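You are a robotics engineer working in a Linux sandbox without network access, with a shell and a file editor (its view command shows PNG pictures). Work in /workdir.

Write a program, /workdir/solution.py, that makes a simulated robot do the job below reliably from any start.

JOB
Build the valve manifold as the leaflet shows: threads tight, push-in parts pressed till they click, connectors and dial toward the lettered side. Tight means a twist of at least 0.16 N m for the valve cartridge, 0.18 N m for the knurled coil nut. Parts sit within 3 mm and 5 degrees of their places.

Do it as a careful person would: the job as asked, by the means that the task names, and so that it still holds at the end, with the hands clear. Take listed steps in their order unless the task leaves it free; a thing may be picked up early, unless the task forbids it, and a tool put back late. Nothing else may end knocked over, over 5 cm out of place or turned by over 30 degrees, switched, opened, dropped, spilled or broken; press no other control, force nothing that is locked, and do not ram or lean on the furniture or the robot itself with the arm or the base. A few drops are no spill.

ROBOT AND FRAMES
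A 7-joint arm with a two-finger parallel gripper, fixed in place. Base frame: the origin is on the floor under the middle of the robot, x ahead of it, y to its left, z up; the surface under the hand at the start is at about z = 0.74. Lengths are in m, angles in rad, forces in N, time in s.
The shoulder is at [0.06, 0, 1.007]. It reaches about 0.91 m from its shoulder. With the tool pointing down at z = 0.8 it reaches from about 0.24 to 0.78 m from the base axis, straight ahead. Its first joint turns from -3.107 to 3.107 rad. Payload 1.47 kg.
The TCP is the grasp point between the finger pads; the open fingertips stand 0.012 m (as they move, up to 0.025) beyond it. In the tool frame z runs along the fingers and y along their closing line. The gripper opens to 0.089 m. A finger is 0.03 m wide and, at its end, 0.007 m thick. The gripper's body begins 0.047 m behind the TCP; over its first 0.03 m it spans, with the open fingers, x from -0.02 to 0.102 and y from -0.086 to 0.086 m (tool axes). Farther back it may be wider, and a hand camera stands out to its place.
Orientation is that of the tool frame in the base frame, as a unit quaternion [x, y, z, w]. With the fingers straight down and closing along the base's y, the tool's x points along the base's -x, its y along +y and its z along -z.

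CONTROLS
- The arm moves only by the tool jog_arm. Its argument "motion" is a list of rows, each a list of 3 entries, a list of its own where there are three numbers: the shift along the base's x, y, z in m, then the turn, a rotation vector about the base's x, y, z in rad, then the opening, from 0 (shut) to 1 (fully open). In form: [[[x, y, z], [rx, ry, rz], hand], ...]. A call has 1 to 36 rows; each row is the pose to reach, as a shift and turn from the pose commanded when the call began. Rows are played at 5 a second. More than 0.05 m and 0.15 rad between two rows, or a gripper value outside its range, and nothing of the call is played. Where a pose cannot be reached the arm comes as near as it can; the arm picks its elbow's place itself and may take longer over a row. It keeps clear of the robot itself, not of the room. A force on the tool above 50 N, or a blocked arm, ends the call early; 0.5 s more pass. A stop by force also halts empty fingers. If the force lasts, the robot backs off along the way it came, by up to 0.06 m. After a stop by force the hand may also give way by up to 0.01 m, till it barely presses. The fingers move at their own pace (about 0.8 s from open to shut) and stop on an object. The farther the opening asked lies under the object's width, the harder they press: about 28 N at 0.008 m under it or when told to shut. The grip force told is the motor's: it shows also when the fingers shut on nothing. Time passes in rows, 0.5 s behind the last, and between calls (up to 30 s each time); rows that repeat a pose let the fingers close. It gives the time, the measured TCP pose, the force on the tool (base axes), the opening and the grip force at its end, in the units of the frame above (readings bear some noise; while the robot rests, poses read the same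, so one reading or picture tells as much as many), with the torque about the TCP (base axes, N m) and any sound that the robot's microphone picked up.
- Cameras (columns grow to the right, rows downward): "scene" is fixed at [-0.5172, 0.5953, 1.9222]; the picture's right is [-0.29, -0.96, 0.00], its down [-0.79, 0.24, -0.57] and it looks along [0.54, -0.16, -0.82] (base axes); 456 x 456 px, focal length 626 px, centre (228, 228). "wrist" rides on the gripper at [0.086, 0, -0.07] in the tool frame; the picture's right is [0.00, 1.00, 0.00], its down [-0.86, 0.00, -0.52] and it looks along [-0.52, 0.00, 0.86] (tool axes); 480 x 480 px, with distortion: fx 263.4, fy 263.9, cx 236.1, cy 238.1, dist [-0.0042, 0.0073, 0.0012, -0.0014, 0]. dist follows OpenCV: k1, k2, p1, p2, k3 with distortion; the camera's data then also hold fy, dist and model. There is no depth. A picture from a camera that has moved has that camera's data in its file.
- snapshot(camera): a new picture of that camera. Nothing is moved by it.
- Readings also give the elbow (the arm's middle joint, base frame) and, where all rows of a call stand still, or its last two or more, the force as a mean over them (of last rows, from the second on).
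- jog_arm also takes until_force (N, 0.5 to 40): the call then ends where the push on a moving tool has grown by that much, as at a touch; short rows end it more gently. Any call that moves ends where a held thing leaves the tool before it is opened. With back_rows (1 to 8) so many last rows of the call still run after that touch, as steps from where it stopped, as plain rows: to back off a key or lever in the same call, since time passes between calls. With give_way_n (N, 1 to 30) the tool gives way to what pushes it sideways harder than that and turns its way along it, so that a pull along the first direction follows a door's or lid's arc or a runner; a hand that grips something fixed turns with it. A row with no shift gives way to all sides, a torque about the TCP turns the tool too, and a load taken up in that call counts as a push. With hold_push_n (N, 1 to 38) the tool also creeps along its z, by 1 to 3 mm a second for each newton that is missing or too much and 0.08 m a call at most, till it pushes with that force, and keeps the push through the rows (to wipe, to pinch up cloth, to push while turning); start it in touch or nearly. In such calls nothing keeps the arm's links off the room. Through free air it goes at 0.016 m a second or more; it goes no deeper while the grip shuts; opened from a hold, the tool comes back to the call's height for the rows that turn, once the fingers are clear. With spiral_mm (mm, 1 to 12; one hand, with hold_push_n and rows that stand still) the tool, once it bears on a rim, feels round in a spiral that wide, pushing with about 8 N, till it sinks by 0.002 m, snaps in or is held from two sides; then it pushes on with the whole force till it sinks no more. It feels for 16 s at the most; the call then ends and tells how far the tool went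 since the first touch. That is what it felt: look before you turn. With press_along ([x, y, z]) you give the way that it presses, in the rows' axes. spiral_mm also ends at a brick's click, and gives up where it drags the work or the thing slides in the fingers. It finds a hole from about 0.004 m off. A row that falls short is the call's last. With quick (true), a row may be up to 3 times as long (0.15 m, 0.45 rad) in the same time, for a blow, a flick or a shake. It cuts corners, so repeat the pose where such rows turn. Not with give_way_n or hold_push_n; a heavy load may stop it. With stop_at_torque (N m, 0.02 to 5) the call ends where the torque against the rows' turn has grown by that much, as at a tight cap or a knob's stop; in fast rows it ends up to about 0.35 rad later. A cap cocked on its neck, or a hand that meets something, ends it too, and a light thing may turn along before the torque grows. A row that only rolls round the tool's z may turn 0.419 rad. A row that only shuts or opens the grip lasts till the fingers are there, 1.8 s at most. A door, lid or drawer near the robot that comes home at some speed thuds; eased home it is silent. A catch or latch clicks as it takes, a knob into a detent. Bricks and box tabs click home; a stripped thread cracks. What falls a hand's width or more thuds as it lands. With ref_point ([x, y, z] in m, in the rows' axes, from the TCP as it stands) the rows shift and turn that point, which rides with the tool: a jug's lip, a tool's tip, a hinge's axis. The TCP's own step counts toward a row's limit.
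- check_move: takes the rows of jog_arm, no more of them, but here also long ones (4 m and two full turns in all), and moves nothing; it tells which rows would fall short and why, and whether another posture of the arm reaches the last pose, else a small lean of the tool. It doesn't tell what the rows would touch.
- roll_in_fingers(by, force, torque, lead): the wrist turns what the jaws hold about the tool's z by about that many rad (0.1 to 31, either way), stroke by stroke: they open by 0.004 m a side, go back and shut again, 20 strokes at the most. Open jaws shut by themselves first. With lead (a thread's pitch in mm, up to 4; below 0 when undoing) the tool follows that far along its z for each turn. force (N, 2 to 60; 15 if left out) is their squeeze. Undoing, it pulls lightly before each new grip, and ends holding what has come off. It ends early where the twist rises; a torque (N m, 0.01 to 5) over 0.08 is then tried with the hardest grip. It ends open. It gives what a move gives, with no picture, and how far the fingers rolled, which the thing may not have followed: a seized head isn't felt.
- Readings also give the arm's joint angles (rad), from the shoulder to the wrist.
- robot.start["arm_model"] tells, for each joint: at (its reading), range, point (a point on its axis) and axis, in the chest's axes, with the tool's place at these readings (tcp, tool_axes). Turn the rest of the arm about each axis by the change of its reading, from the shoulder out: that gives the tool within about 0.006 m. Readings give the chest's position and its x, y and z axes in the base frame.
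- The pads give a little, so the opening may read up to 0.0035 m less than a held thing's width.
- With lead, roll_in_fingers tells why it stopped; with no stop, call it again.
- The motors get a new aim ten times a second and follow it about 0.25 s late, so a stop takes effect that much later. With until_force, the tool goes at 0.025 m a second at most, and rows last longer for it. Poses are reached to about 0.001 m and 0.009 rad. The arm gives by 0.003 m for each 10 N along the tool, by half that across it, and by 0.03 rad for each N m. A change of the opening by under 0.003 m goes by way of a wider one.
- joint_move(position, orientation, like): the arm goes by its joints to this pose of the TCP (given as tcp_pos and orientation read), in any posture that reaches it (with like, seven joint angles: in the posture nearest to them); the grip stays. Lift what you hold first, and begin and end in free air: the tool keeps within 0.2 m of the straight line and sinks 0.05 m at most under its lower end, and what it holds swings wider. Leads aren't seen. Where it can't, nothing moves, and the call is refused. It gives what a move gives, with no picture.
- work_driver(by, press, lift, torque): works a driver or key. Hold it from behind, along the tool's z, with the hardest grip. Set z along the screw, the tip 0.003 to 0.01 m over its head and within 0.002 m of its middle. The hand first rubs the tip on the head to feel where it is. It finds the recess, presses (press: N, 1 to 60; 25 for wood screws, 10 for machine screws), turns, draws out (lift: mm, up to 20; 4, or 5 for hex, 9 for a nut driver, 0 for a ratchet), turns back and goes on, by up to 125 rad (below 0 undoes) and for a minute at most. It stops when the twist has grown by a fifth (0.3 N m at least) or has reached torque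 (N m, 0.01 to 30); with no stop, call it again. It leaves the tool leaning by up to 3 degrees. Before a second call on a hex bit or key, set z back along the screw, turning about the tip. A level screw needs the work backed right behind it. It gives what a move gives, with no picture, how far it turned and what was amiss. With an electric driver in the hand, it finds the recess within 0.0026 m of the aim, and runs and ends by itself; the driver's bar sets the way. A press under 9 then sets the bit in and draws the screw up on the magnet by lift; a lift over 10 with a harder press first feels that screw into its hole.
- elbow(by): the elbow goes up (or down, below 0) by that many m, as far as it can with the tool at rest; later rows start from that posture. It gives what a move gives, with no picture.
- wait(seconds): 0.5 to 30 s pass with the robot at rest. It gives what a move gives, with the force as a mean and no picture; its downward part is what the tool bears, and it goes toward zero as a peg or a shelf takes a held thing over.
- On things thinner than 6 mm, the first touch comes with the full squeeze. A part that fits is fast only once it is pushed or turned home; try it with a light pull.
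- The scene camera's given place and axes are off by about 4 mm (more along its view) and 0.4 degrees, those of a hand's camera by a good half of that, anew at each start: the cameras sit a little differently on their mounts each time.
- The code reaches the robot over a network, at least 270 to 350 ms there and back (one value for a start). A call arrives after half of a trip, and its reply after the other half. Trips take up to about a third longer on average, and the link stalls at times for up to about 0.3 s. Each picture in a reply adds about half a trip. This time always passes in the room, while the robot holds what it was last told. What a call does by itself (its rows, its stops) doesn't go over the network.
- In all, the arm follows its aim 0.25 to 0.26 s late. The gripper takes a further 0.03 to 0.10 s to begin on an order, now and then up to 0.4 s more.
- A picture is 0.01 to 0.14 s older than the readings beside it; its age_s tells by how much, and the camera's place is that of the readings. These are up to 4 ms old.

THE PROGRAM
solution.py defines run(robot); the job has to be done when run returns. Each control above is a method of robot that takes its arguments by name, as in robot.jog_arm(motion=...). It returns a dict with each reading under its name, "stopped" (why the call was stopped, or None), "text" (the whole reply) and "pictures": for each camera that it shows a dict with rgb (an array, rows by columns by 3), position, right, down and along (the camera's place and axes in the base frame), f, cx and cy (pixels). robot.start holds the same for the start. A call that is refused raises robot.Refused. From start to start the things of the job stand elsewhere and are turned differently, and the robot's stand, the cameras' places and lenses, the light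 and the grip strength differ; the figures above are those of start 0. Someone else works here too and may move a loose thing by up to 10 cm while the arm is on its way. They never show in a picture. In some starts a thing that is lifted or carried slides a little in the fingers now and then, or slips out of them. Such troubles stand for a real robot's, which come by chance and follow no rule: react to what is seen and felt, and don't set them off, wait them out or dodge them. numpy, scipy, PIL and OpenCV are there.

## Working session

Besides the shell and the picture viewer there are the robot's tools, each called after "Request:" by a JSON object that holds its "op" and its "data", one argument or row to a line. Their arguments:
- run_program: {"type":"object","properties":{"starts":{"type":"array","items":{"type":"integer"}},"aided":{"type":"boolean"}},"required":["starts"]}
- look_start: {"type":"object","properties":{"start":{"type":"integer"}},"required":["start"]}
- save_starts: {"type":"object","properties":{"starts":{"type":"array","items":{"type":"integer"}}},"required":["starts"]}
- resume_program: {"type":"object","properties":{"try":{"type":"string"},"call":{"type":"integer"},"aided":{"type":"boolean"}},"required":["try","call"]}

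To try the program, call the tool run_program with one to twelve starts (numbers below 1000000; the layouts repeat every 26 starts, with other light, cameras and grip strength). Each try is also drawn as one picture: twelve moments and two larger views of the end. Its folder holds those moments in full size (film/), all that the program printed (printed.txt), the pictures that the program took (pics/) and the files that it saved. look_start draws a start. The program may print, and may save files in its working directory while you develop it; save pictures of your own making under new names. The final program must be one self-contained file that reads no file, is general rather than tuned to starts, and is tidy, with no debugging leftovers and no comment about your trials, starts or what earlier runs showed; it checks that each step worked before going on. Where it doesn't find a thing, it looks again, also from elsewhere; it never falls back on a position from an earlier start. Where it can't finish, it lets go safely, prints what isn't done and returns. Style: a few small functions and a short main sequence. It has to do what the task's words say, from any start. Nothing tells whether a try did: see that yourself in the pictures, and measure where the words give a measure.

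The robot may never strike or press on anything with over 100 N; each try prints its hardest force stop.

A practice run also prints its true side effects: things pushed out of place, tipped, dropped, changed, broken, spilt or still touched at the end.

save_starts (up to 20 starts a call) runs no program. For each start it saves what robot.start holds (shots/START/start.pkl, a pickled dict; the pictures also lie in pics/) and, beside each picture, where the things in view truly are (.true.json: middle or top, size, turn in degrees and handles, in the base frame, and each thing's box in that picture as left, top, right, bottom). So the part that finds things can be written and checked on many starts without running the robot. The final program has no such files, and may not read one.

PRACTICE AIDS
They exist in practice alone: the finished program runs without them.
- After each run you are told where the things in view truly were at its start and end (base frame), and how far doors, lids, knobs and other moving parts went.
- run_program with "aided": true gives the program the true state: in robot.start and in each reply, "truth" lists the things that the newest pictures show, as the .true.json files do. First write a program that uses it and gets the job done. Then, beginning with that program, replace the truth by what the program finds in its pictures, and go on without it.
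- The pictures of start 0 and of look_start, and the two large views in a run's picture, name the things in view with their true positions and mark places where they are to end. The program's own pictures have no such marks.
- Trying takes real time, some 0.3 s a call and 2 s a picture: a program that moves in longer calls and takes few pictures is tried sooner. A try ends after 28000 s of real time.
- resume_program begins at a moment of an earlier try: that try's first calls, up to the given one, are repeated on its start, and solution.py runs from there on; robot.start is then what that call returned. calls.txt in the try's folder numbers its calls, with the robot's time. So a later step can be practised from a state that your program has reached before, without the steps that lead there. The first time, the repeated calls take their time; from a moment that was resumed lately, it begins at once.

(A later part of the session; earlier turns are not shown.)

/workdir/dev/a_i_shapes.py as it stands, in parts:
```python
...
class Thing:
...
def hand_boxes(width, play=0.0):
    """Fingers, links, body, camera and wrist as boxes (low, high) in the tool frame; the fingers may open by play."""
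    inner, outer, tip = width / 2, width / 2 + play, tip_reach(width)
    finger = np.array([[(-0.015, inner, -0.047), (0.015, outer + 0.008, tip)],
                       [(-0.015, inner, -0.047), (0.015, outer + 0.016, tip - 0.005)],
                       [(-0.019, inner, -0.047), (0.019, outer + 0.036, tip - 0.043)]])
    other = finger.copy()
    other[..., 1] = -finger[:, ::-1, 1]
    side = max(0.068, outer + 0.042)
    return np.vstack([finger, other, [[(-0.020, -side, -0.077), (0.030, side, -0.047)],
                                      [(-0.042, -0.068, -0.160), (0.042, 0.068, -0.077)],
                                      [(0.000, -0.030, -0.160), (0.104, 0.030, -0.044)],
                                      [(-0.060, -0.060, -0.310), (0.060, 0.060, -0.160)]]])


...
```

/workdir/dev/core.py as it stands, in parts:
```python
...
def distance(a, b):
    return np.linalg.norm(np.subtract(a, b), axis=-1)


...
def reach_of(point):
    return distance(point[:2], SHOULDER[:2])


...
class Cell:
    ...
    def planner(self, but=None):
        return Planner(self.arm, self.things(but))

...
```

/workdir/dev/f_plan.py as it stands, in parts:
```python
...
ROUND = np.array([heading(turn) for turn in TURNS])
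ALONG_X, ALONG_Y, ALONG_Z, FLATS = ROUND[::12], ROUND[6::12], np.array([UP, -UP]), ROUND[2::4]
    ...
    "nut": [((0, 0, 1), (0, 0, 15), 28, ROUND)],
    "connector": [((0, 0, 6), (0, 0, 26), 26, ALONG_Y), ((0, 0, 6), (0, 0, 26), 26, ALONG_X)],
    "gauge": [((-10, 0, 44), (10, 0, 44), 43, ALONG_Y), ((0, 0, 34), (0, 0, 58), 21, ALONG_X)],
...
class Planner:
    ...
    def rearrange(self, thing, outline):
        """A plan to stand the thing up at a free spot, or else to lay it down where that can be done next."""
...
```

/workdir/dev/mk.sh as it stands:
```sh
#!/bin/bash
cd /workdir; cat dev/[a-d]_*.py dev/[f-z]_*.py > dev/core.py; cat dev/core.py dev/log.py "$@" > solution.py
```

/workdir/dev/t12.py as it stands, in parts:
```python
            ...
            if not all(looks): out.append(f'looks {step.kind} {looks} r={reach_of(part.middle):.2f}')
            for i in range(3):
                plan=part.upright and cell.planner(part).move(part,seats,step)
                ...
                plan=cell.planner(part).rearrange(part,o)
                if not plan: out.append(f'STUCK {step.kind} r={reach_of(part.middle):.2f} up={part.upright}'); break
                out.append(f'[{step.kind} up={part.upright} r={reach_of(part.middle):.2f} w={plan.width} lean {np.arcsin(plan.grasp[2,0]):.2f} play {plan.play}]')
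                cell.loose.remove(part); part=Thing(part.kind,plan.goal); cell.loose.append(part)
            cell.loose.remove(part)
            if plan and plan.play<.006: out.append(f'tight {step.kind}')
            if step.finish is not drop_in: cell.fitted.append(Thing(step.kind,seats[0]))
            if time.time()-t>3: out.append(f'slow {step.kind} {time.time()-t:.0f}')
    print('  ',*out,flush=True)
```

View /workdir/tmp/a.png

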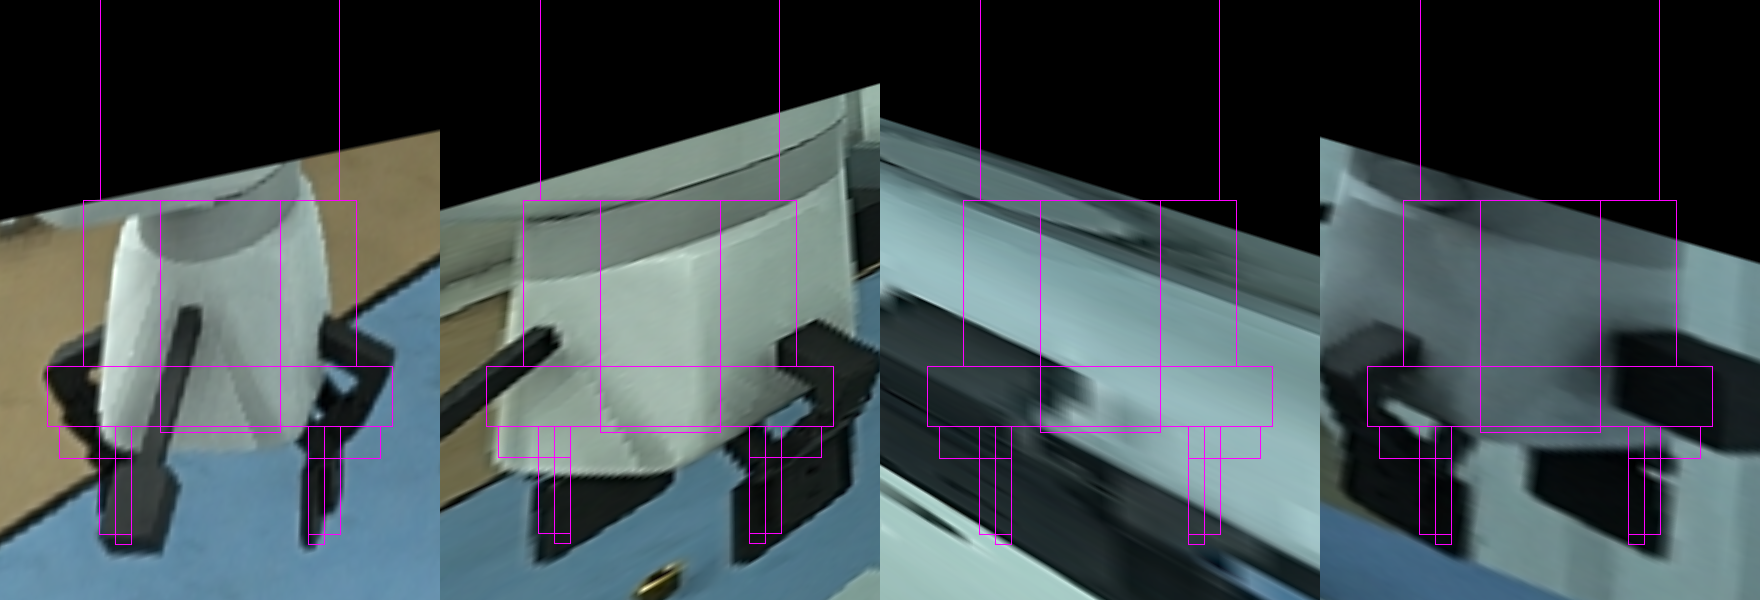

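```bash
cd /workdir; python - <<'E'
s=open('dev/a_i_shapes.py').read()
s=s.replace("side = max(0.068, outer + 0.042)","side = max(0.054, outer + 0.042)").replace("[[(-0.020, -side, -0.077), (0.030, side, -0.047)],","[[(-0.020, -side, -0.100), (0.030, side, -0.047)],").replace("[(-0.042, -0.068, -0.160), (0.042, 0.068, -0.077)]","[(-0.042, -0.054, -0.160), (0.042, 0.054, -0.077)]")
open('dev/a_i_shapes.py','w').write(s)
s=open('dev/f_plan.py').read()
s=s.replace('''((0, 0, 6), (0, 0, 26), 26, ALONG_X)],''','''((0, 0, 6), (0, 0, 26), 26, ALONG_X),
                  ((0, 0, 6), (0, 0, 26), 36, ROUND[3::6])],''')
open('dev/f_plan.py','w').write(s)
s=open('dev/t12.py').read()
s=s.replace("                if not plan: out.append(f'STUCK {step.kind} r={reach_of(part.middle):.2f} up={part.upright}'); break\n","""                if not plan:
                    out.append(f'STUCK {step.kind} r={reach_of(part.middle):.2f} up={part.upright}')
                    for th in sorted(cell.loose,key=lambda x:distance(x.middle,part.middle))[1:3]:
                        if plan:=cell.planner(th).rearrange(th,o): out.append(f'moved {th.kind}'); cell.loose.remove(th); cell.loose.append(Thing(th.kind,plan.goal)); break
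                    else: break
                    continue
""").replace("for i in range(3):","for i in range(5):").replace(">3: out.append(f'slow",">8: out.append(f'slow").replace("w={plan.width}","w={plan.width:.3f}")
open('dev/t12.py','w').write(s)
E
dev/mk.sh; rm tmp/world*.pkl; export OMP_NUM_THREADS=1; (timeout 560 python dev/t12.py 0 1 2 3 4 5 > tmp/o1 2>&1 &  timeout 560 python dev/t12.py 6 7 8 9 10 11 > tmp/o2 2>&1; wait); cat tmp/o1 tmp/o2 | cut -c1-700
```

```text
_start1 bearing 0.99 0.83 r 0.54
  24s e 0.14 n=18/16 err 1.2 max 3.3 off coil 3.3; yaw coil 5; off coil 2.7; yaw connector 89; EXTRA gauge [0.309 0.64  0.773] up=True; EXTRA stopper [0.061 0.555 0.752] up=True
   tight poppet STUCK connector r=0.84 up=True moved connector STUCK connector r=0.84 up=True moved connector STUCK connector r=0.84 up=True moved connector STUCK connector r=0.84 up=True moved connector STUCK connector r=0.84 up=True moved connector slow connector 9
start11 bearing 0.45 0.83 r 0.49
  23s e 0.14 n=18/16 err 1.0 max 1.8 EXTRA gauge [0.177 0.336 0.773] up=True; EXTRA stopper [0.091 0.396 0.752] up=True
   [strainer up=True r=0.27 w=0.016 lean -0.20 play 0.006] [cartridge up=True r=0.80 w=0.026 lean 0.60 play 0.006] [stopper up=False r=0.70 w=0.019 lean -0.44 play 0.006] [connector up=True r=0.43 w=0.026 lean 0.00 play 0.006]
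start13 bearing 0.37 0.17 r 0.48
  23s e 0.17 n=18/16 err 1.1 max 3.7 off coil 3.0; off coil 2.7; off stopper 3.7; EXTRA gauge [0.462 0.558 0.773] up=True; EXTRA stopper [0.414 0.504 0.752] up=True
   [cartridge up=True r=0.77 w=0.026 lean 0.40 play 0.006] [stopper up=True r=0.71 w=0.019 lean 0.20 play 0.006] [stopper up=False r=0.60 w=0.019 lean -0.44 play 0.003]
start15 bearing 0.36 0.07 r 0.42
  25s e 0.15 n=18/16 err 1.0 max 2.9 yaw coil -4; off coil 2.3; off poppet 2.9; yaw connector 90; EXTRA gauge [0.352 0.47  0.75 ] up=False; EXTRA stopper [0.403 0.484 0.749] up=False
   [poppet up=True r=0.27 w=0.014 lean -0.20 play 0.006] [stopper up=False r=0.59 w=0.019 lean 0.00 play 0.006] [stopper up=False r=0.56 w=0.019 lean -0.44 play 0.006] [gauge up=False r=0.55 w=0.043 lean -0.44 play 0.003]
start17 bearing 0.26 0.83 r 0.54
  25s e 0.14 n=18/16 err 0.9 max 2.0 EXTRA gauge [0.256 0.395 0.773] up=True; EXTRA stopper [0.274 0.646 0.752] up=True
   [cartridge up=True r=0.78 w=0.026 lean 0.40 play 0.006] [poppet up=True r=0.76 w=0.014 lean 0.40 play 0.006] [bung up=False r=0.47 w=0.021 lean 0.97 play 0.006] [bung up=False r=0.52 w=0.021 lean -0.44 play 0.006]
start18 bearing 0.52 0.19 r 0.43
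  25s e 0.13 n=18/16 err 1.2 max 3.3 off coil 3.3; off cartridge 2.5; EXTRA gauge [0.551 0.533 0.773] up=True; EXTRA stopper [0.364 0.462 0.752] up=True
   [cartridge up=False r=0.38 w=0.014 lean 0.20 play 0.006] [cartridge up=False r=0.47 w=0.014 lean 0.97 play 0.006] [poppet up=True r=0.28 w=0.014 lean -0.20 play 0.006] [stopper up=True r=0.71 w=0.019 lean 0.20 play 0.006] [gauge up=True r=0.73 w=0.043 lean 0.20 play 0.006]
_start2 bearing 0.5 0.07 r 0.42
  27s e 0.14 n=18/16 err 1.1 max 3.0 off poppet 3.0; EXTRA gauge [0.553 0.432 0.773] up=True; EXTRA stopper [0.365 0.505 0.752] up=True
   [strainer up=True r=0.24 w=0.016 lean -0.20 play 0.006] [cartridge up=False r=0.37 w=0.076 lean 0.00 play 0.006] [cartridge up=False r=0.56 w=0.014 lean 1.05 play 0.006]
start21 bearing 0.38 0.93 r 0.49
  22s e 0.17 n=18/17 err 1.3 max 2.3 off coil 2.0; off strainer 2.3; EXTRA gauge [0.222 0.594 0.773] up=True
   [cartridge up=True r=0.80 w=0.026 lean 0.60 play 0.006] [cartridge up=True r=0.77 w=0.026 lean 0.40 play 0.006] STUCK stopper r=0.65 up=True moved gauge
start24 bearing 0.55 0.93 r 0.49
  26s e 0.15 n=18/16 err 1.3 max 3.6 off coil 2.0; off coil 3.6; yaw connector 87; EXTRA gauge [0.183 0.644 0.75 ] up=False; EXTRA stopper [0.229 0.525 0.752] up=True
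   [cartridge up=True r=0.72 w=0.026 lean 0.20 play 0.006] [stopper up=True r=0.77 w=0.019 lean 0.40 play 0.006] STUCK gauge r=0.66 up=False slow gauge 13
_start4 bearing -0.29 0.07 r 0.42
  26s e 0.19 n=18/16 err 1.1 max 1.8 yaw coil -4; yaw cartridge -15; EXTRA stopper [0.613 0.139 0.752] up=True; EXTRA connector [0.412 0.485 0.758] up=True
   [cartridge up=True r=0.71 w=0.026 lean 0.20 play 0.006] [poppet up=True r=0.28 w=0.014 lean -0.20 play 0.006] [nut up=True r=0.27 w=0.028 lean -0.20 play 0.006] NO gauge
_start7 bearing 0.53 0.74 r 0.54
  25s e 0.17 n=19/16 err 1.0 max 2.8 off coil 2.8; off coil 2.2; yaw connector 89; EXTRA stopper [0.481 0.472 0.752] up=True; EXTRA gauge [0.083 0.651 0.773] up=True; EXTRA connector [0.536 0.379 0.758] up=True
   [stopper up=True r=0.72 w=0.019 lean 0.20 play 0.006] [connector up=True r=0.61 w=0.036 lean -0.20 play 0.003]
_start9 bearing 0.37 0.93 r 0.49
  27s e 0.15 n=18/17 err 0.6 max 1.5 EXTRA gauge [0.048 0.455 0.773] up=True
   [strainer up=True r=0.71 w=0.016 lean 0.20 play 0.006] [cartridge up=True r=0.70 w=0.026 lean 0.20 play 0.006] [cartridge up=True r=0.75 w=0.026 lean 0.20 play 0.006] [bung up=True r=0.73 w=0.021 lean 0.20 play 0.006] [stopper up=False r=0.72 w=0.019 lean 0.20 play 0.006] [stopper up=False r=0.37 w=0.019 lean -0.44 play 0.006] [gauge up=True r=0.45 w=0.043 lean 0.00 play 0.006]
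```

Request:
{"op": "run_program", "data": {
  "starts": [4,13,18,2],
  "aided": true
}}

```text
start 4: the program ran to its end; ended at 1046 s after 453 calls; force stops 0; side effects: none; picture: runs/015_start4/film.png
truly, at the start (base frame, m): gauze strainer middle [0.677, -0.112, 0.749], turned 3.0 degrees; solenoid coil middle [0.666, -0.203, 0.76], turned 92.0 degrees; gauze strainer middle [0.483, -0.294, 0.749], turned -9.0 degrees; solenoid coil middle [0.352, -0.301, 0.76], turned -73.0 degrees; steel poppet middle [0.375, -0.021, 0.751], turned -57.0 degrees; steel poppet middle [0.339, -0.004, 0.751], turned 47.0 degrees; valve cartridge middle [0.591, 0.471, 0.778], turned -19.0 degrees; knurled coil nut middle [0.299, -0.12, 0.747], turned -99.0 degrees; coil connector middle [0.631, -0.064, 0.757], turned 17.0 degrees; valve cartridge middle [0.574, 0.096, 0.778], turned -173.0 degrees; knurled coil nut middle [0.553, -0.227, 0.747], turned 21.0 degrees; coil connector middle [0.515, -0.338, 0.757], turned 144.0 degrees; brass bung middle [0.371, 0.196, 0.752], turned -39.0 degrees; brass bung middle [0.58, -0.04, 0.752], turned -131.0 degrees; red dust stopper middle [0.588, 0.286, 0.751], turned -22.0 degrees; red dust stopper middle [0.298, 0.288, 0.751], turned 147.0 degrees
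truly, at the end (base frame, m): solenoid coil middle [0.666, -0.203, 0.76], turned 92.0 degrees; solenoid coil middle [0.352, -0.301, 0.76], turned -73.0 degrees; valve cartridge middle [0.511, 0.031, 0.804], turned 0.0 degrees; knurled coil nut middle [0.299, -0.12, 0.747], turned -99.0 degrees; coil connector middle [0.631, -0.064, 0.757], turned 17.0 degrees; valve cartridge middle [0.512, 0.107, 0.804], turned -165.0 degrees; knurled coil nut middle [0.553, -0.227, 0.747], turned 21.0 degrees; coil connector middle [0.515, -0.338, 0.757], turned 144.0 degrees; brass bung middle [0.449, -0.062, 0.784], turned -69.0 degrees; brass bung middle [0.449, -0.016, 0.784], turned -125.0 degrees; red dust stopper middle [0.449, 0.076, 0.785], turned -43.0 degrees; red dust stopper middle [0.299, 0.288, 0.752], turned 148.0 degrees; red dust stopper middle [0.45, 0.122, 0.785], turned 60.0 degrees; small pressure gauge middle [0.416, 0.492, 0.773], turned -154.0 degrees; valve parts rack middle [0.455, 0.325, 0.752], turned -90.0 degrees; machined manifold block middle [0.483, 0.029, 0.761], turned -90.0 degrees
put down cartridge(0.5917 0.4713 0.778 yaw 37 tilt 0) 132
put down poppet(0.3395 -0.0039 0.751 yaw -172 tilt 0) 212
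stopper 1 # 326 Trouble: a move fell short.
stopper 1 # 358 Trouble: a move fell short.
put down stopper(0.2982 0.2884 0.751 yaw -5 tilt 0) 383
stopper 1 # 389 Trouble: the stopper does not go in.
put down stopper(0.2985 0.2878 0.751 yaw 32 tilt 0) 414
stopper 1 # 420 Trouble: the stopper does not go in.
put down stopper(0.2992 0.2876 0.751 yaw 33 tilt 0) 446
stopper 1 # 452 Trouble: the stopper does not go in.
Not fitted: stopper, stopper, coil, coil, nut, nut, connector, connector, gauge
clock 1045.8 calls 453

start 13: the program ran to its end; ended at 1684 s after 666 calls; force stops 0; side effects: none; picture: runs/015_start13/film.png
truly, at the start (base frame, m): gauze strainer middle [0.657, -0.171, 0.749], turned -144.0 degrees; solenoid coil middle [0.687, 0.045, 0.76], turned -65.0 degrees; gauze strainer middle [0.392, -0.026, 0.749], turned -145.0 degrees; solenoid coil middle [0.578, -0.132, 0.76], turned 41.0 degrees; steel poppet middle [0.468, 0.221, 0.751], turned -102.0 degrees; steel poppet middle [0.44, 0.182, 0.751], turned 42.0 degrees; valve cartridge middle [0.356, 0.374, 0.778], turned -92.0 degrees; knurled coil nut middle [0.345, 0.15, 0.747], turned 122.0 degrees; coil connector middle [0.405, 0.069, 0.757], turned 123.0 degrees; valve cartridge middle [0.73, 0.388, 0.778], turned 44.0 degrees; knurled coil nut middle [0.479, -0.377, 0.747], turned -165.0 degrees; coil connector middle [0.456, -0.11, 0.757], turned 151.0 degrees; brass bung middle [0.416, 0.266, 0.752], turned -21.0 degrees; brass bung middle [0.353, 0.302, 0.752], turned 171.0 degrees; red dust stopper middle [0.528, 0.53, 0.751], turned -28.0 degrees; red dust stopper middle [0.606, 0.252, 0.75], turned 80.0 degrees
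truly, at the end (base frame, m): solenoid coil middle [0.548, 0.157, 0.814], turned -88.0 degrees; solenoid coil middle [0.548, 0.08, 0.814], turned -85.0 degrees; valve cartridge middle [0.563, 0.158, 0.804], turned -102.0 degrees; knurled coil nut middle [0.563, 0.158, 0.842], turned 46.0 degrees; coil connector middle [0.528, 0.156, 0.832], turned 90.0 degrees; valve cartridge middle [0.562, 0.082, 0.804], turned 17.0 degrees; knurled coil nut middle [0.562, 0.082, 0.842], turned -178.0 degrees; coil connector middle [0.528, 0.078, 0.832], turned 92.0 degrees; brass bung middle [0.5, 0.034, 0.784], turned -33.0 degrees; brass bung middle [0.5, -0.012, 0.784], turned 128.0 degrees; red dust stopper middle [0.501, 0.126, 0.785], turned -93.0 degrees; red dust stopper middle [0.5, 0.08, 0.785], turned 167.0 degrees; red dust stopper middle [0.501, 0.172, 0.785], turned -87.0 degrees; small pressure gauge middle [0.562, 0.002, 0.803], turned 88.0 degrees; machined manifold block middle [0.534, 0.08, 0.761], turned -90.0 degrees; leaflet middle [0.843, 0.122, 0.873], turned -89.0 degrees
put down cartridge(0.7304 0.3872 0.778 yaw 102 tilt 0) 139
put down stopper(0.5283 0.5296 0.751 yaw 147 tilt 0) 331
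put down stopper(0.6062 0.2507 0.749 yaw -10 tilt 90) 382
put down stopper(0.5007 -0.2197 0.749 yaw -37 tilt 90) 406
The manifold is built.
clock 1683.4 calls 666

start 18: the program ran to its end; ended at 1119 s after 459 calls; force stops 0; side effects: none; picture: runs/015_start18/film.png
truly, at the start (base frame, m): gauze strainer middle [0.436, -0.075, 0.749], turned 154.0 degrees; solenoid coil middle [0.639, -0.086, 0.76], turned 113.0 degrees; gauze strainer middle [0.347, 0.087, 0.749], turned 21.0 degrees; solenoid coil middle [0.459, -0.192, 0.76], turned -10.0 degrees; steel poppet middle [0.34, -0.006, 0.751], turned 158.0 degrees; steel poppet middle [0.367, 0.209, 0.751], turned -35.0 degrees; valve cartridge middle [0.345, 0.247, 0.751], turned 80.0 degrees; knurled coil nut middle [0.311, -0.224, 0.747], turned -110.0 degrees; coil connector middle [0.499, -0.096, 0.757], turned 23.0 degrees; valve cartridge middle [0.391, 0.572, 0.778], turned 150.0 degrees; knurled coil nut middle [0.355, -0.073, 0.747], turned 68.0 degrees; coil connector middle [0.573, -0.313, 0.757], turned 129.0 degrees; brass bung middle [0.372, 0.172, 0.752], turned -101.0 degrees; brass bung middle [0.614, 0.167, 0.752], turned 124.0 degrees; red dust stopper middle [0.298, 0.271, 0.751], turned 94.0 degrees; red dust stopper middle [0.584, 0.484, 0.751], turned -42.0 degrees
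truly, at the end (base frame, m): solenoid coil middle [0.639, -0.086, 0.76], turned 113.0 degrees; solenoid coil middle [0.459, -0.192, 0.76], turned -10.0 degrees; valve cartridge middle [0.509, 0.082, 0.804], turned -167.0 degrees; knurled coil nut middle [0.311, -0.224, 0.747], turned -110.0 degrees; coil connector middle [0.499, -0.096, 0.757], turned 23.0 degrees; valve cartridge middle [0.511, 0.158, 0.804], turned 74.0 degrees; knurled coil nut middle [0.355, -0.073, 0.747], turned 68.0 degrees; coil connector middle [0.573, -0.313, 0.757], turned 129.0 degrees; brass bung middle [0.446, 0.036, 0.784], turned -124.0 degrees; brass bung middle [0.613, 0.166, 0.752], turned 122.0 degrees; red dust stopper middle [0.298, 0.271, 0.751], turned 94.0 degrees; red dust stopper middle [0.584, 0.484, 0.751], turned -42.0 degrees; red dust stopper middle [0.363, 0.461, 0.751], turned 87.0 degrees; small pressure gauge middle [0.549, 0.533, 0.773], turned 91.0 degrees; machined manifold block middle [0.481, 0.081, 0.761], turned -92.0 degrees; leaflet middle [0.837, 0.112, 0.873], turned -92.0 degrees
put down cartridge(0.3463 0.2478 0.751 yaw 96 tilt 99) 133
put down cartridge(0.3817 -0.3399 0.751 yaw -12 tilt 99) 158
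put down poppet(0.3411 -0.0057 0.751 yaw 161 tilt 0) 215
bung 3 # 277 Trouble: a move fell short.
put down bung(0.6150 0.1675 0.752 yaw 68 tilt 0) 327
bung 4 # 333 Trouble: the bung does not go in.
put down bung(0.6142 0.1675 0.752 yaw 34 tilt 0) 358
bung 4 # 364 Trouble: the bung does not go in.
put down bung(0.6138 0.1685 0.752 yaw 50 tilt 0) 389
bung 4 # 395 Trouble: the bung does not go in.
put down bung(0.6137 0.1676 0.752 yaw 162 tilt 0) 421
bung 4 # 427 Trouble: the bung does not go in.
put down bung(0.6140 0.1676 0.752 yaw 6 tilt 0) 452
bung 4 # 458 Trouble: the bung does not go in.
Not fitted: bung, stopper, stopper, stopper, coil, coil, nut, nut, connector, connector, gauge
clock 1119.2 calls 459

start 2: the program ran to its end; ended at 1202 s after 519 calls; force stops 0; side effects: none; picture: runs/015_start2/film.png
truly, at the start (base frame, m): gauze strainer middle [0.552, -0.272, 0.749], turned 109.0 degrees; solenoid coil middle [0.375, -0.094, 0.76], turned 76.0 degrees; gauze strainer middle [0.288, -0.088, 0.749], turned -60.0 degrees; solenoid coil middle [0.602, -0.001, 0.76], turned 36.0 degrees; steel poppet middle [0.574, 0.362, 0.751], turned -52.0 degrees; steel poppet middle [0.62, 0.186, 0.751], turned -105.0 degrees; valve cartridge middle [0.41, 0.111, 0.751], turned -179.0 degrees; knurled coil nut middle [0.452, -0.294, 0.747], turned -7.0 degrees; coil connector middle [0.375, -0.164, 0.757], turned -64.0 degrees; valve cartridge middle [0.369, 0.001, 0.778], turned 57.0 degrees; knurled coil nut middle [0.329, -0.25, 0.747], turned -125.0 degrees; coil connector middle [0.427, -0.172, 0.757], turned 74.0 degrees; brass bung middle [0.351, 0.469, 0.752], turned 87.0 degrees; brass bung middle [0.314, 0.323, 0.752],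 turned -76.0 degrees; red dust stopper middle [0.607, 0.285, 0.751], turned -165.0 degrees; red dust stopper middle [0.354, 0.148, 0.751], turned 30.0 degrees
truly, at the end (base frame, m): solenoid coil middle [0.375, -0.094, 0.76], turned 76.0 degrees; valve cartridge middle [0.513, 0.032, 0.804], turned 60.0 degrees; knurled coil nut middle [0.452, -0.294, 0.747], turned -7.0 degrees; coil connector middle [0.375, -0.164, 0.757], turned -64.0 degrees; valve cartridge middle [0.513, 0.108, 0.804], turned 74.0 degrees; knurled coil nut middle [0.329, -0.25, 0.747], turned -125.0 degrees; coil connector middle [0.427, -0.172, 0.757], turned 74.0 degrees; brass bung middle [0.451, -0.062, 0.784], turned 19.0 degrees; brass bung middle [0.451, -0.016, 0.784], turned -135.0 degrees; red dust stopper middle [0.451, 0.076, 0.785], turned 167.0 degrees; red dust stopper middle [0.451, 0.122, 0.785], turned 23.0 degrees; red dust stopper middle [0.365, 0.505, 0.752], turned 160.0 degrees; small pressure gauge middle [0.552, 0.433, 0.773], turned 12.0 degrees; valve parts rack middle [0.455, 0.325, 0.752], turned -90.0 degrees
put down strainer(0.2885 -0.0880 0.749 yaw 49 tilt 0) 38
strainer 6 # 73 Trouble: a move fell short.
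put down cartridge(0.4106 0.1113 0.751 yaw -177 tilt 99) 156
put down cartridge(0.5801 -0.2018 0.751 yaw -20 tilt 99) 179
stopper 1 # 392 Trouble: a move fell short.
put down stopper(0.3643 0.5050 0.751 yaw 88 tilt 0) 418
stopper 1 # 424 Trouble: the stopper does not go in.
put down stopper(0.3644 0.5054 0.751 yaw 4 tilt 0) 449
stopper 1 # 455 Trouble: the stopper does not go in.
put down stopper(0.3644 0.5049 0.751 yaw 44 tilt 0) 481
stopper 1 # 487 Trouble: the stopper does not go in.
put down stopper(0.3647 0.5050 0.751 yaw 26 tilt 0) 512
stopper 1 # 518 Trouble: the stopper does not go in.
Not fitted: stopper, stopper, coil, coil, nut, nut, connector, connector, gauge
clock 1201.5 calls 519
```

```bash
cd /workdir; grep -B7 "TROUBLE a move" runs/015_start{4,18,2}/log.txt | cut -d/ -f3- | cut -c9-330; grep -h CAL runs/015*/log.txt
```

```text
  #323  764.0 jog<feel_to<standing_proud<press_home [0.4519, 0.1221, 0.8205] e 0.5 0.2 3.2 r 0 0 -2 F [-0.6, 0.0, 1.2] T [0.0, 0.0, -0.02] w 0.0 17.2 stopped in row 6: the force on the tool changed by as much as was asked {'heard': 'snap'}
  #324  767.4 jog<standing_proud<press_home<fit [0.4526, 0.1224, 0.8201] e 0.0 0.0 0.0 r 0 0 0 F [-13.59, -3.87, 31.73] T [-0.07, 0.46, 0.0] w 0.0 17.0  
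  #325  768.5 jog<rise<standing_proud<press_home [0.4529, 0.1224, 0.8255] e 0.3 0.0 -14.6 r -1 -4 -0 F [-0.1, 0.1, -0.5] T [0.01, -0.02, -0.01] w 0.0 19.0  
PROUD -0.2
DONE stopper 0 cpu 2.5
FIT stopper 1
  #326  770.7 jog<travel<look<inspect [0.4535, 0.1223, 0.9141] e 0.9 -0.1 -16.0 r -2 -2 0 F [0.0, 0.3, 1.0] T [0.0, -0.01, 0.0] w 0.0 18.5  
TROUBLE a move fell short

  #352  815.8 jog<feel_in<fit [0.4499, 0.0756, 0.8094] e 0.0 0.0 0.0 r 0 0 0 F [-3.61, -1.0, 9.23] T [-0.01, -0.01, -0.01] w 0.0189 22.9 stopped in row 4: it sank and bears again, or is held from two sides {'the tool went since the first touch': [-0.0019, -0.0009, -0.0078]}
  #353  817.0 jog<grip<let_go<press_home [0.45, 0.0756, 0.8092] e 0.1 0.0 -0.2 r -0 -0 2 F [-0.13, -0.38, -0.19] T [0.0, 0.01, 0.0] w 0.0337 0.0  
  #354  818.3 jog<standing_proud<press_home<fit [0.4518, 0.0761, 0.84] e 0.4 0.2 -0.3 r -3 6 2 F [0.3, -0.3, -0.2] T [-0.01, -0.02, -0.02] w 0.0337 0.0  
  #355  819.8 jog<grip<standing_proud<press_home [0.4518, 0.0762, 0.8398] e 0.4 0.3 -0.5 r -3 6 2 F [0.24, 0.13, 0.08] T [-0.03, 0.03, -0.01] w 0.0003 18.4  
  #356  822.0 jog<feel_to<standing_proud<press_home [0.4511, 0.076, 0.8205] e -0.3 0.1 3.2 r -3 6 2 F [-0.4, 0.2, 0.3] T [0.03, -0.01, 0.03] w 0.0003 16.9 stopped in row 6: the force on the tool changed by as much as was asked {'heard': 'snap'}
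  #357  825.4 jog<standing_proud<press_home<fit [0.4516, 0.0762, 0.8201] e 0.0 0.0 0.0 r 0 0 0 F [-14.46, -2.72, 32.08] T [-0.1, 0.47, 0.0] w 0.0003 16.5  
  #358  826.4 jog<rise<standing_proud<press_home [0.4517, 0.0761, 0.8248] e 0.1 -0.1 -15.3 r 0 -2 0 F [-0.3, -0.4, -0.7] T [0.01, -0.04, 0.01] w 0.0003 19.2  
TROUBLE a move fell short

  #273  711.2 jog<feel_in<fit [0.4457, -0.0098, 0.8072] e 0.0 0.0 0.0 r 0 0 0 F [-0.16, -0.4, 7.18] T [-0.33, 0.04, -0.1] w 0.0135 27.9  {'the tool went since the first touch': [-0.0065, 0.0014, 0.0001]}
  #274  713.3 jog<grip<let_go<drop_in [0.4456, -0.0098, 0.8072] e -0.1 0.0 0.0 r 0 0 0 F [-0.39, -0.09, 0.07] T [-0.02, 0.03, 0.01] w 0.0283 0.1  
  #275  714.7 jog<drop_in<fit [0.4526, -0.0074, 0.807] e 0.5 3.6 -2.2 r 4 2 2 F [-3.39, -1.05, 5.24] T [-0.09, 0.02, -0.09] w 0.0283 0.2  
  #276  716.1 jog<grip<drop_in<fit [0.4526, -0.0067, 0.8063] e 0.5 4.3 -2.9 r 4 2 12 F [-1.43, -1.12, 4.21] T [-0.04, 0.0, -0.01] w 0.0001 22.2  
DONE poppet 4 cpu 2.7
FIT bung 3
  #277  717.4 jog<travel<look<inspect [0.4566, -0.0058, 0.8341] e 4.5 5.2 -95.9 r 4 -18 12 F [1.6, -0.6, 3.4] T [0.02, 0.17, -0.02] w 0.0001 22.9 stopped in row 3: the held thing left the tool 
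TROUBLE a move fell short

  #69  168.1 jog<feel_in<fit [0.5129, 0.1074, 0.8073] e 0.0 0.0 0.0 r 0 0 0 F [-0.47, 0.65, 7.42] T [-0.04, -0.08, 0.08] w 0.0168 28.3  {'the tool went since the first touch': [0.0001, -0.0003, 0.0001]}
  #70  169.8 jog<grip<let_go<drop_in [0.5127, 0.1073, 0.8072] e -0.2 -0.1 -0.1 r 0 0 0 F [0.06, 0.28, 0.46] T [0.02, -0.01, -0.01] w 0.0315 0.1  
  #71  171.3 jog<drop_in<fit [0.5103, 0.1069, 0.8067] e -1.4 -1.5 -1.9 r 1 6 -7 F [0.7, 0.86, 3.84] T [0.02, -0.09, -0.01] w 0.0315 0.3  
  #72  172.9 jog<grip<drop_in<fit [0.5082, 0.1066, 0.8066] e -3.5 -1.8 -2.0 r -3 8 -7 F [-1.03, 0.5, 5.66] T [0.02, -0.05, -0.02] w 0.0002 22.1  
DONE strainer 5 cpu 7.0
FIT strainer 6
  #73  174.2 jog<travel<look<inspect [0.5112, 0.1068, 0.8339] e -0.5 -1.6 -96.1 r 1 -6 -7 F [1.2, -0.2, 4.0] T [-0.02, 0.12, 0.02] w 0.0002 23.4 stopped in row 3: the held thing left the tool 
TROUBLE a move fell short

  #386  903.5 jog<feel_in<fit [0.4513, 0.0761, 0.8093] e 0.0 0.0 0.0 r 0 0 0 F [-4.58, -1.72, 8.79] T [-0.01, 0.01, 0.01] w 0.0188 27.9 stopped in row 4: it sank and bears again, or is held from two sides {'the tool went since the first touch': [-0.0006, 0.0002, -0.0001]}
  #387  904.7 jog<grip<let_go<press_home [0.4516, 0.0765, 0.8085] e 0.3 0.4 -0.8 r -0 0 2 F [-0.18, 0.05, 0.34] T [-0.02, 0.0, 0.0] w 0.0336 0.0  {'heard': 'snap'}
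  #388  905.9 jog<standing_proud<press_home<fit [0.4519, 0.0763, 0.839] e 0.3 0.4 -1.3 r 3 4 2 F [0.1, 0.3, 0.1] T [0.0, 0.02, 0.01] w 0.0336 0.1  
  #389  907.4 jog<grip<standing_proud<press_home [0.452, 0.0762, 0.8395] e 0.4 0.3 -0.8 r 3 4 2 F [0.0, 0.29, 0.05] T [-0.02, 0.01, 0.01] w 0.0002 23.2  
  #390  909.6 jog<feel_to<standing_proud<press_home [0.4523, 0.0763, 0.8205] e 0.7 0.4 3.2 r 3 4 2 F [-0.3, 0.4, -0.2] T [0.0, 0.01, -0.01] w 0.0002 21.5 stopped in row 6: the force on the tool changed by as much as was asked 
  #391  913.0 jog<standing_proud<press_home<fit [0.4528, 0.0764, 0.8201] e 0.0 0.0 0.0 r 0 0 0 F [-14.08, -2.34, 31.89] T [-0.08, 0.43, -0.02] w 0.0002 22.0  
  #392  914.0 jog<rise<standing_proud<press_home [0.4509, 0.0754, 0.8235] e -1.9 -1.0 -16.6 r 0 0 0 F [0.4, -0.5, 0.2] T [-0.01, 0.01, -0.01] w 0.0002 22.8  
TROUBLE a move fell short
CAL [0.5012459  0.07947842] -90.01654678846326 0.15963050826017494
CAL [0.4517514  0.08053192] -90.01753140377446 0.15319370459043935
CAL [0.45160898 0.02988099] -90.00157235980829 0.14791589799524346
CAL [0.45142924 0.02990252] -89.9797419920068 0.1922099790957882
```

```bash
cd /workdir; awk '/FIT strainer 5/,/FIT poppet 3/' runs/015_start13/log.txt | cut -c1-260 | awk 'NR<30 || (NR>55 && NR<100)'
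```

```text
FIT strainer 5
  #24   68.3 swing<travel<look<inspect [0.3922, -0.0263, 0.9301] e 0.4 0.5 0.1 r -1 3 -7 F [1.2, 0.2, -0.3] T [0.01, -0.03, -0.02] w 0.0887 0.0  
  #25   69.8 jog<travel<look<inspect [0.39, -0.0265, 0.86] e -1.8 0.3 1.0 r -0 4 2 F [0.5, -0.1, 0.2] T [0.0, 0.01, 0.0] w 0.0887 0.0  
  #26 picture look<inspect<find<fetch
  #27   71.8 jog<travel<look<inspect [0.3909, -0.0278, 0.9314] e -0.9 -1.0 1.4 r -1 3 2 F [0.5, 0.2, 0.1] T [-0.05, -0.05, -0.02] w 0.0887 0.1  
  #28   78.1 swing<travel<look<inspect [0.3921, -0.027, 0.9302] e 0.3 -0.2 0.2 r -2 -1 -5 F [-0.7, -0.1, -0.6] T [0.02, 0.01, 0.0] w 0.0887 0.1  
  #29   79.7 jog<travel<look<inspect [0.3925, -0.0264, 0.8582] e 0.7 0.4 -0.8 r 0 0 -5 F [-0.7, -0.4, -0.2] T [-0.02, -0.02, 0.0] w 0.0887 0.0  
  #30 picture look<inspect<find<fetch
INSPECT strainer(0.3918 -0.0268 0.749 yaw 20 tilt 0) 2 -> strainer(0.3916 -0.0266 0.749 yaw 56 tilt 0) true [0.392, -0.026, 0.749] yaw -145.0 tilt 0 err -0.4 -0.6
PICK strainer(0.3916 -0.0266 0.749 yaw 56 tilt 0) width 0.016399999999999998 play 0.006 lean 0.00 to strainer(0.5633 0.1575 0.784 yaw 75 tilt 0)
  #31   83.5 jog<grip<pick<fetch [0.3924, -0.0264, 0.8582] e 0.6 0.4 -0.8 r -2 -1 -5 F [-0.12, 0.01, 0.19] T [0.0, -0.01, 0.02] w 0.0315 0.0  
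  #32   85.0 jog<travel<look<pick [0.392, -0.0279, 0.928] e 0.2 -1.1 -2.0 r -2 -1 -5 F [-0.5, -0.2, -0.8] T [0.04, -0.03, 0.03] w 0.0315 0.0  
  #33   88.7 swing<travel<look<pick [0.3923, -0.0272, 0.93] e 0.7 -0.6 0.0 r -0 -2 1 F [-0.2, -0.8, -0.7] T [0.03, 0.0, 0.0] w 0.0315 0.1  
  #34   90.4 jog<travel<look<pick [0.3916, -0.027, 0.833] e 0.0 -0.4 -1.0 r 0 0 -2 F [-0.3, -0.1, -0.1] T [0.0, 0.0, -0.05] w 0.0315 0.0  
  #35 picture look<pick<fetch<fit
  #36   95.3 jog<feel_to<pick<fetch [0.3916, -0.0264, 0.7741] e -0.1 -0.0 0.1 r 0 0 -2 F [0.5, 0.3, 0.0] T [0.03, 0.04, -0.01] w 0.0315 0.0  
  #37   96.8 jog<settle_at<pick<fetch [0.3915, -0.0264, 0.774] e -0.2 -0.0 0.0 r -0 -2 -2 F [0.2, -0.08, -0.12] T [-0.04, -0.01, 0.02] w 0.0315 0.0  
  #38   98.2 jog<grip<pick<fetch [0.3915, -0.0264, 0.7741] e -0.2 -0.0 0.1 r -0 -2 -2 F [0.16, -0.05, 0.15] T [0.0, -0.01, -0.01] w 0.0169 28.3  
  #39  100.0 jog<travel<look<fit [0.3919, -0.0274, 0.9288] e 0.2 -1.0 -1.2 r 0 0 -4 F [-0.4, 0.2, -0.4] T [-0.01, 0.0, 0.01] w 0.0169 27.6  
  #40  102.6 swing<travel<look<fit [0.5635, 0.1563, 0.9299] e 0.4 -1.1 -0.1 r 2 0 -1 F [-0.4, 1.0, 0.6] T [0.0, 0.0, 0.03] w 0.0169 27.8  
  #41  105.0 jog<travel<look<fit [0.5633, 0.1592, 0.8486] e 0.2 1.8 0.5 r 2 0 -1 F [0.3, 0.8, -0.9] T [-0.02, 0.0, -0.01] w 0.0169 28.0  
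  #42 picture look<fit
  #43  107.5 jog<settle_at<fit [0.5641, 0.1584, 0.8287] e 1.0 1.0 0.6 r 2 0 -1 F [-0.23, -0.11, 0.03] T [-0.01, -0.01, -0.01] w 0.0169 28.0  
  #44  108.7 jog<settle_at<fit [0.563, 0.1565, 0.8277] e 0.9 0.1 0.2 r 2 0 -1 F [-0.1, -0.3, 1.0] T [0.01, 0.06, 0.02] w 0.0169 27.4  
  #45  110.8 jog<feel_to<feel_in<fit [0.5623, 0.1575, 0.8139] e 0.2 1.1 5.3 r 4 -1 -1 F [2.0, 1.9, -0.1] T [0.1, -0.04, 0.03] w 0.0169 27.4 stopped in row 5: the force on the tool changed by as much as was asked 
  #46  122.9 jog<feel_in<fit [0.5639, 0.1575, 0.8075] e 0.0 0.0 0.0 r 0 0 0 F [-1.69, 0.46, 7.32] T [0.0, 0.01, -0.01] w 0.0169 28.1 stopped in row 4: it sank and bears again, or is held from two sides {'the tool went since the first touch': [0.0012, 0.0001, 0
  #47  124.2 jog<grip<let_go<drop_in [0.564, 0.1576, 0.8074] e 0.1 0.1 -0.1 r 0 0 0 F [-0.39, 0.09, 0.39] T [0.01, -0.02, 0.0] w 0.0315 0.0  
  #48  125.7 jog<drop_in<fit [0.5624, 0.156, 0.8097] e 0.3 -0.4 0.1 r 2 2 1 F [-0.05, -0.07, 0.0] T [-0.02, -0.01, -0.01] w 0.0315 0.1  
  #49  127.2 jog<grip<drop_in<fit [0.5624, 0.156, 0.8097] e 0.3 -0.4 0.1 r 2 2 1 F [-0.17, -0.14, 0.04] T [-0.03, 0.0, -0.01] w 0.0 22.5  
  #72  165.3 jog<travel<look<fit [0.6562, -0.1709, 0.9303] e -0.3 0.7 0.3 r 0 0 -0 F [0.5, 0.1, -0.3] T [0.03, -0.01, -0.02] w 0.0167 28.1  
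  #73  167.2 jog<travel<look<fit [0.6366, -0.1651, 0.93] e -0.0 0.8 0.0 r 0 0 -0 F [0.8, 0.1, -0.6] T [0.02, -0.02, -0.02] w 0.0167 28.1  
  #74  168.8 swing<travel<look<fit [0.5631, 0.0808, 0.9299] e -0.2 -0.7 -0.1 r -3 4 -1 F [-0.4, 0.6, 0.2] T [0.02, -0.02, -0.01] w 0.0167 28.3  
  #75  170.4 jog<travel<look<fit [0.5631, 0.0805, 0.8474] e -0.2 -1.0 -1.1 r -3 6 -3 F [-1.2, 0.5, -0.3] T [-0.05, 0.02, -0.01] w 0.0167 27.4  
  #76 picture look<fit
  #77  172.8 jog<settle_at<fit [0.5635, 0.0806, 0.8278] e 0.2 -0.9 -0.7 r -3 6 -3 F [0.01, 0.04, -0.33] T [-0.01, -0.01, 0.01] w 0.0167 27.1  
  #78  174.1 jog<settle_at<fit [0.5632, 0.0821, 0.8292] e 0.1 -0.3 0.0 r -3 4 -3 F [-1.1, -0.3, 0.4] T [-0.02, -0.02, -0.02] w 0.0167 28.2  
  #79  176.2 jog<feel_to<feel_in<fit [0.5637, 0.0828, 0.8091] e 0.6 0.4 0.1 r -3 6 -3 F [-0.2, 0.1, -0.6] T [-0.04, 0.0, -0.05] w 0.0167 28.4  
  #80  177.5 jog<grip<let_go<drop_in [0.5638, 0.0825, 0.8094] e 0.7 0.1 0.4 r 2 0 -3 F [-0.02, -0.14, 0.14] T [-0.02, -0.01, -0.01] w 0.0315 0.1  
  #81  179.0 jog<drop_in<fit [0.5636, 0.0824, 0.8105] e 0.5 0.0 0.5 r 2 0 -3 F [-0.1, 0.04, -0.13] T [0.01, 0.01, -0.04] w 0.0315 0.1  
  #82  180.5 jog<grip<drop_in<fit [0.5636, 0.0824, 0.8104] e 0.5 0.0 0.4 r 2 0 -3 F [0.24, 0.06, -0.35] T [0.01, -0.04, 0.02] w 0.0 22.5  
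DONE strainer 6 cpu 2.8
FIT cartridge 5
  #83  182.4 jog<travel<look<inspect [0.5652, 0.0829, 0.9296] e 2.1 0.5 -0.4 r 2 0 -3 F [0.2, -0.1, 0.2] T [0.01, -0.01, 0.01] w 0.0 22.9  
  #84  184.9 swing<travel<look<inspect [0.3561, 0.3734, 0.9296] e -0.2 0.3 -0.4 r 1 -3 5 F [0.0, 0.2, -0.1] T [0.03, -0.02, 0.02] w 0.0 22.9  
  #85  186.4 jog<travel<look<inspect [0.3568, 0.3734, 0.8883] e 0.5 0.3 0.3 r 2 -1 3 F [0.2, 0.1, -0.3] T [0.01, 0.0, 0.01] w 0.0 22.8  
  #86 picture look<inspect<find<fetch
  #87  188.5 jog<travel<look<inspect [0.3566, 0.3732, 0.931] e 0.3 0.1 1.0 r 3 -3 3 F [-0.2, 0.7, 0.8] T [0.04, 0.03, -0.01] w 0.0 22.6  
  #88  194.3 swing<travel<look<inspect [0.3564, 0.3731, 0.9295] e 0.1 -0.0 -0.5 r 3 -0 5 F [-0.4, -0.3, -0.2] T [-0.06, -0.01, -0.01] w 0.0 22.4  
  #89  195.8 jog<travel<look<inspect [0.3563, 0.3723, 0.8886] e -0.0 -0.8 0.6 r 0 0 -2 F [0.5, 1.1, -0.2] T [0.0, 0.0, 0.03] w 0.0 22.6  
  #90 picture look<inspect<find<fetch
INSPECT cartridge(0.3563 0.3731 0.778 yaw 84 tilt 0) 2 -> cartridge(0.3566 0.3739 0.778 yaw 88 tilt 0) true [0.356, 0.374, 0.778] yaw -92.0 tilt 0 err 0.6 -0.1
PICK cartridge(0.3566 0.3739 0.778 yaw 88 tilt 0) width 0.026 play 0.006 lean 0.00 to cartridge(0.5633 0.1575 0.803 yaw 75 tilt 0)
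  #91  199.8 jog<grip<pick<fetch [0.3564, 0.3723, 0.8886] e 0.1 -0.8 0.6 r 0 0 -2 F [-0.12, 0.27, 0.0] T [-0.02, 0.04, 0.03] w 0.0417 0.1  
  #92  201.2 jog<travel<look<pick [0.3553, 0.3734, 0.93] e -1.0 0.3 0.0 r 1 -2 -2 F [0.0, 0.0, 0.2] T [0.02, 0.02, -0.01] w 0.0417 0.1  
  #93  205.0 swing<travel<look<pick [0.3566, 0.374, 0.9301] e 0.0 0.1 0.1 r -2 1 -1 F [-0.3, -0.4, -0.6] T [-0.01, 0.01, 0.0] w 0.0417 0.1  
  #94  206.6 jog<travel<look<pick [0.3568, 0.3745, 0.8441] e 0.2 0.6 -0.3 r -2 1 -3 F [0.0, 0.1, 0.2] T [-0.02, -0.01, 0.0] w 0.0417 0.1  
  #95 picture look<pick<fetch<fit
  #96  211.6 jog<feel_to<pick<fetch [0.3566, 0.3739, 0.7843] e 0.4 -0.0 -0.1 r -2 1 -3 F [-0.3, -0.4, -0.3] T [-0.01, -0.01, 0.0] w 0.0417 0.1  
  #97  213.1 jog<settle_at<pick<fetch [0.3568, 0.3739, 0.7845] e 0.6 -0.0 0.1 r -2 1 -3 F [0.04, -0.03, 0.25] T [-0.01, 0.01, 0.04] w 0.0417 0.1  
  #98  214.6 jog<grip<pick<fetch [0.3568, 0.374, 0.7845] e 0.6 0.1 0.1 r -2 1 -3 F [-0.07, 0.28, 0.03] T [0.01, -0.01, 0.01] w 0.0259 27.8  
  #99  216.4 jog<travel<look<fit [0.357, 0.3754, 0.9293] e 0.8 1.5 -0.7 r -2 1 -3 F [0.4, -0.5, -0.6] T [0.01, 0.03, 0.04] w 0.0259 27.7  
  #100  218.8 swing<travel<look<fit [0.5633, 0.1587, 0.9294] e -0.5 1.1 -0.6 r 2 2 5 F [0.0, 0.4, -0.8] T [0.03, 0.0, 0.04] w 0.0259 28.2  
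  #101  221.1 jog<travel<look<fit [0.5647, 0.158, 0.8576] e 0.9 0.4 -0.9 r 4 3 3 F [0.2, 0.1, -0.9] T [0.02, 0.0, 0.0] w 0.0259 28.4  
  #102 picture look<fit
  #103  223.5 jog<settle_at<fit [0.5644, 0.1582, 0.838] e 0.6 0.6 -0.5 r 4 3 5 F [0.38, 0.05, -1.28] T [-0.05, 0.0, 0.0] w 0.0259 28.5  
  #104  224.8 jog<settle_at<fit [0.5637, 0.1574, 0.839] e 0.4 0.4 -0.0 r 4 3 3 F [0.3, 0.0, -1.4] T [0.0, 0.04, 0.03] w 0.0259 28.0  
  #105  227.4 jog<feel_to<feel_in<fit [0.5632, 0.1579, 0.8151] e -0.1 0.9 6.1 r 0 -2 1 F [-1.1, 0.0, 0.6] T [-0.03, -0.1, -0.01] w 0.0259 27.5 stopped in row 8: the force on the tool changed by as much as was asked 
  #106  296.5 roll<screw_home<fit [0.5632, 0.158, 0.8111] e 0.0 0.0 0.0 r 0 0 0 F [0.12, 0.08, -0.2] T [-0.03, 0.0, -0.02] w 0.0402 0.1 the twist at the wrist rose to the torque asked for {'fingers rolled': 18.169, 'strokes': 8}
  #107  298.1 jog<standing_proud<screw_home<fit [0.5633, 0.1568, 0.8853] e 0.0 -0.7 0.0 r -4 -1 0 F [-0.4, -0.4, -0.1] T [0.03, -0.01, 0.0] w 0.0402 0.0  
  #108  299.7 jog<grip<standing_proud<screw_home [0.5632, 0.1569, 0.8852] e -0.1 -0.6 -0.1 r -4 2 -3 F [-0.11, -0.04, 0.04] T [0.0, 0.02, 0.0] w 0.0 22.7  
  #109  301.9 jog<feel_to<standing_proud<screw_home [0.5643, 0.1565, 0.8668] e 1.0 -1.0 4.5 r -4 2 0 F [-1.0, 0.2, 0.1] T [0.01, 0.02, -0.03] w 0.0 22.6 stopped in row 6: the force on the tool changed by as much as was asked 
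  #110  303.0 jog<rise<standing_proud<screw_home [0.563, 0.1565, 0.8868] e -1.3 0.0 0.0 r 1 -2 -3 F [-0.6, 0.7, 0.2] T [0.01, -0.03, -0.01] w 0.0 22.0  
PROUD 1.5
```

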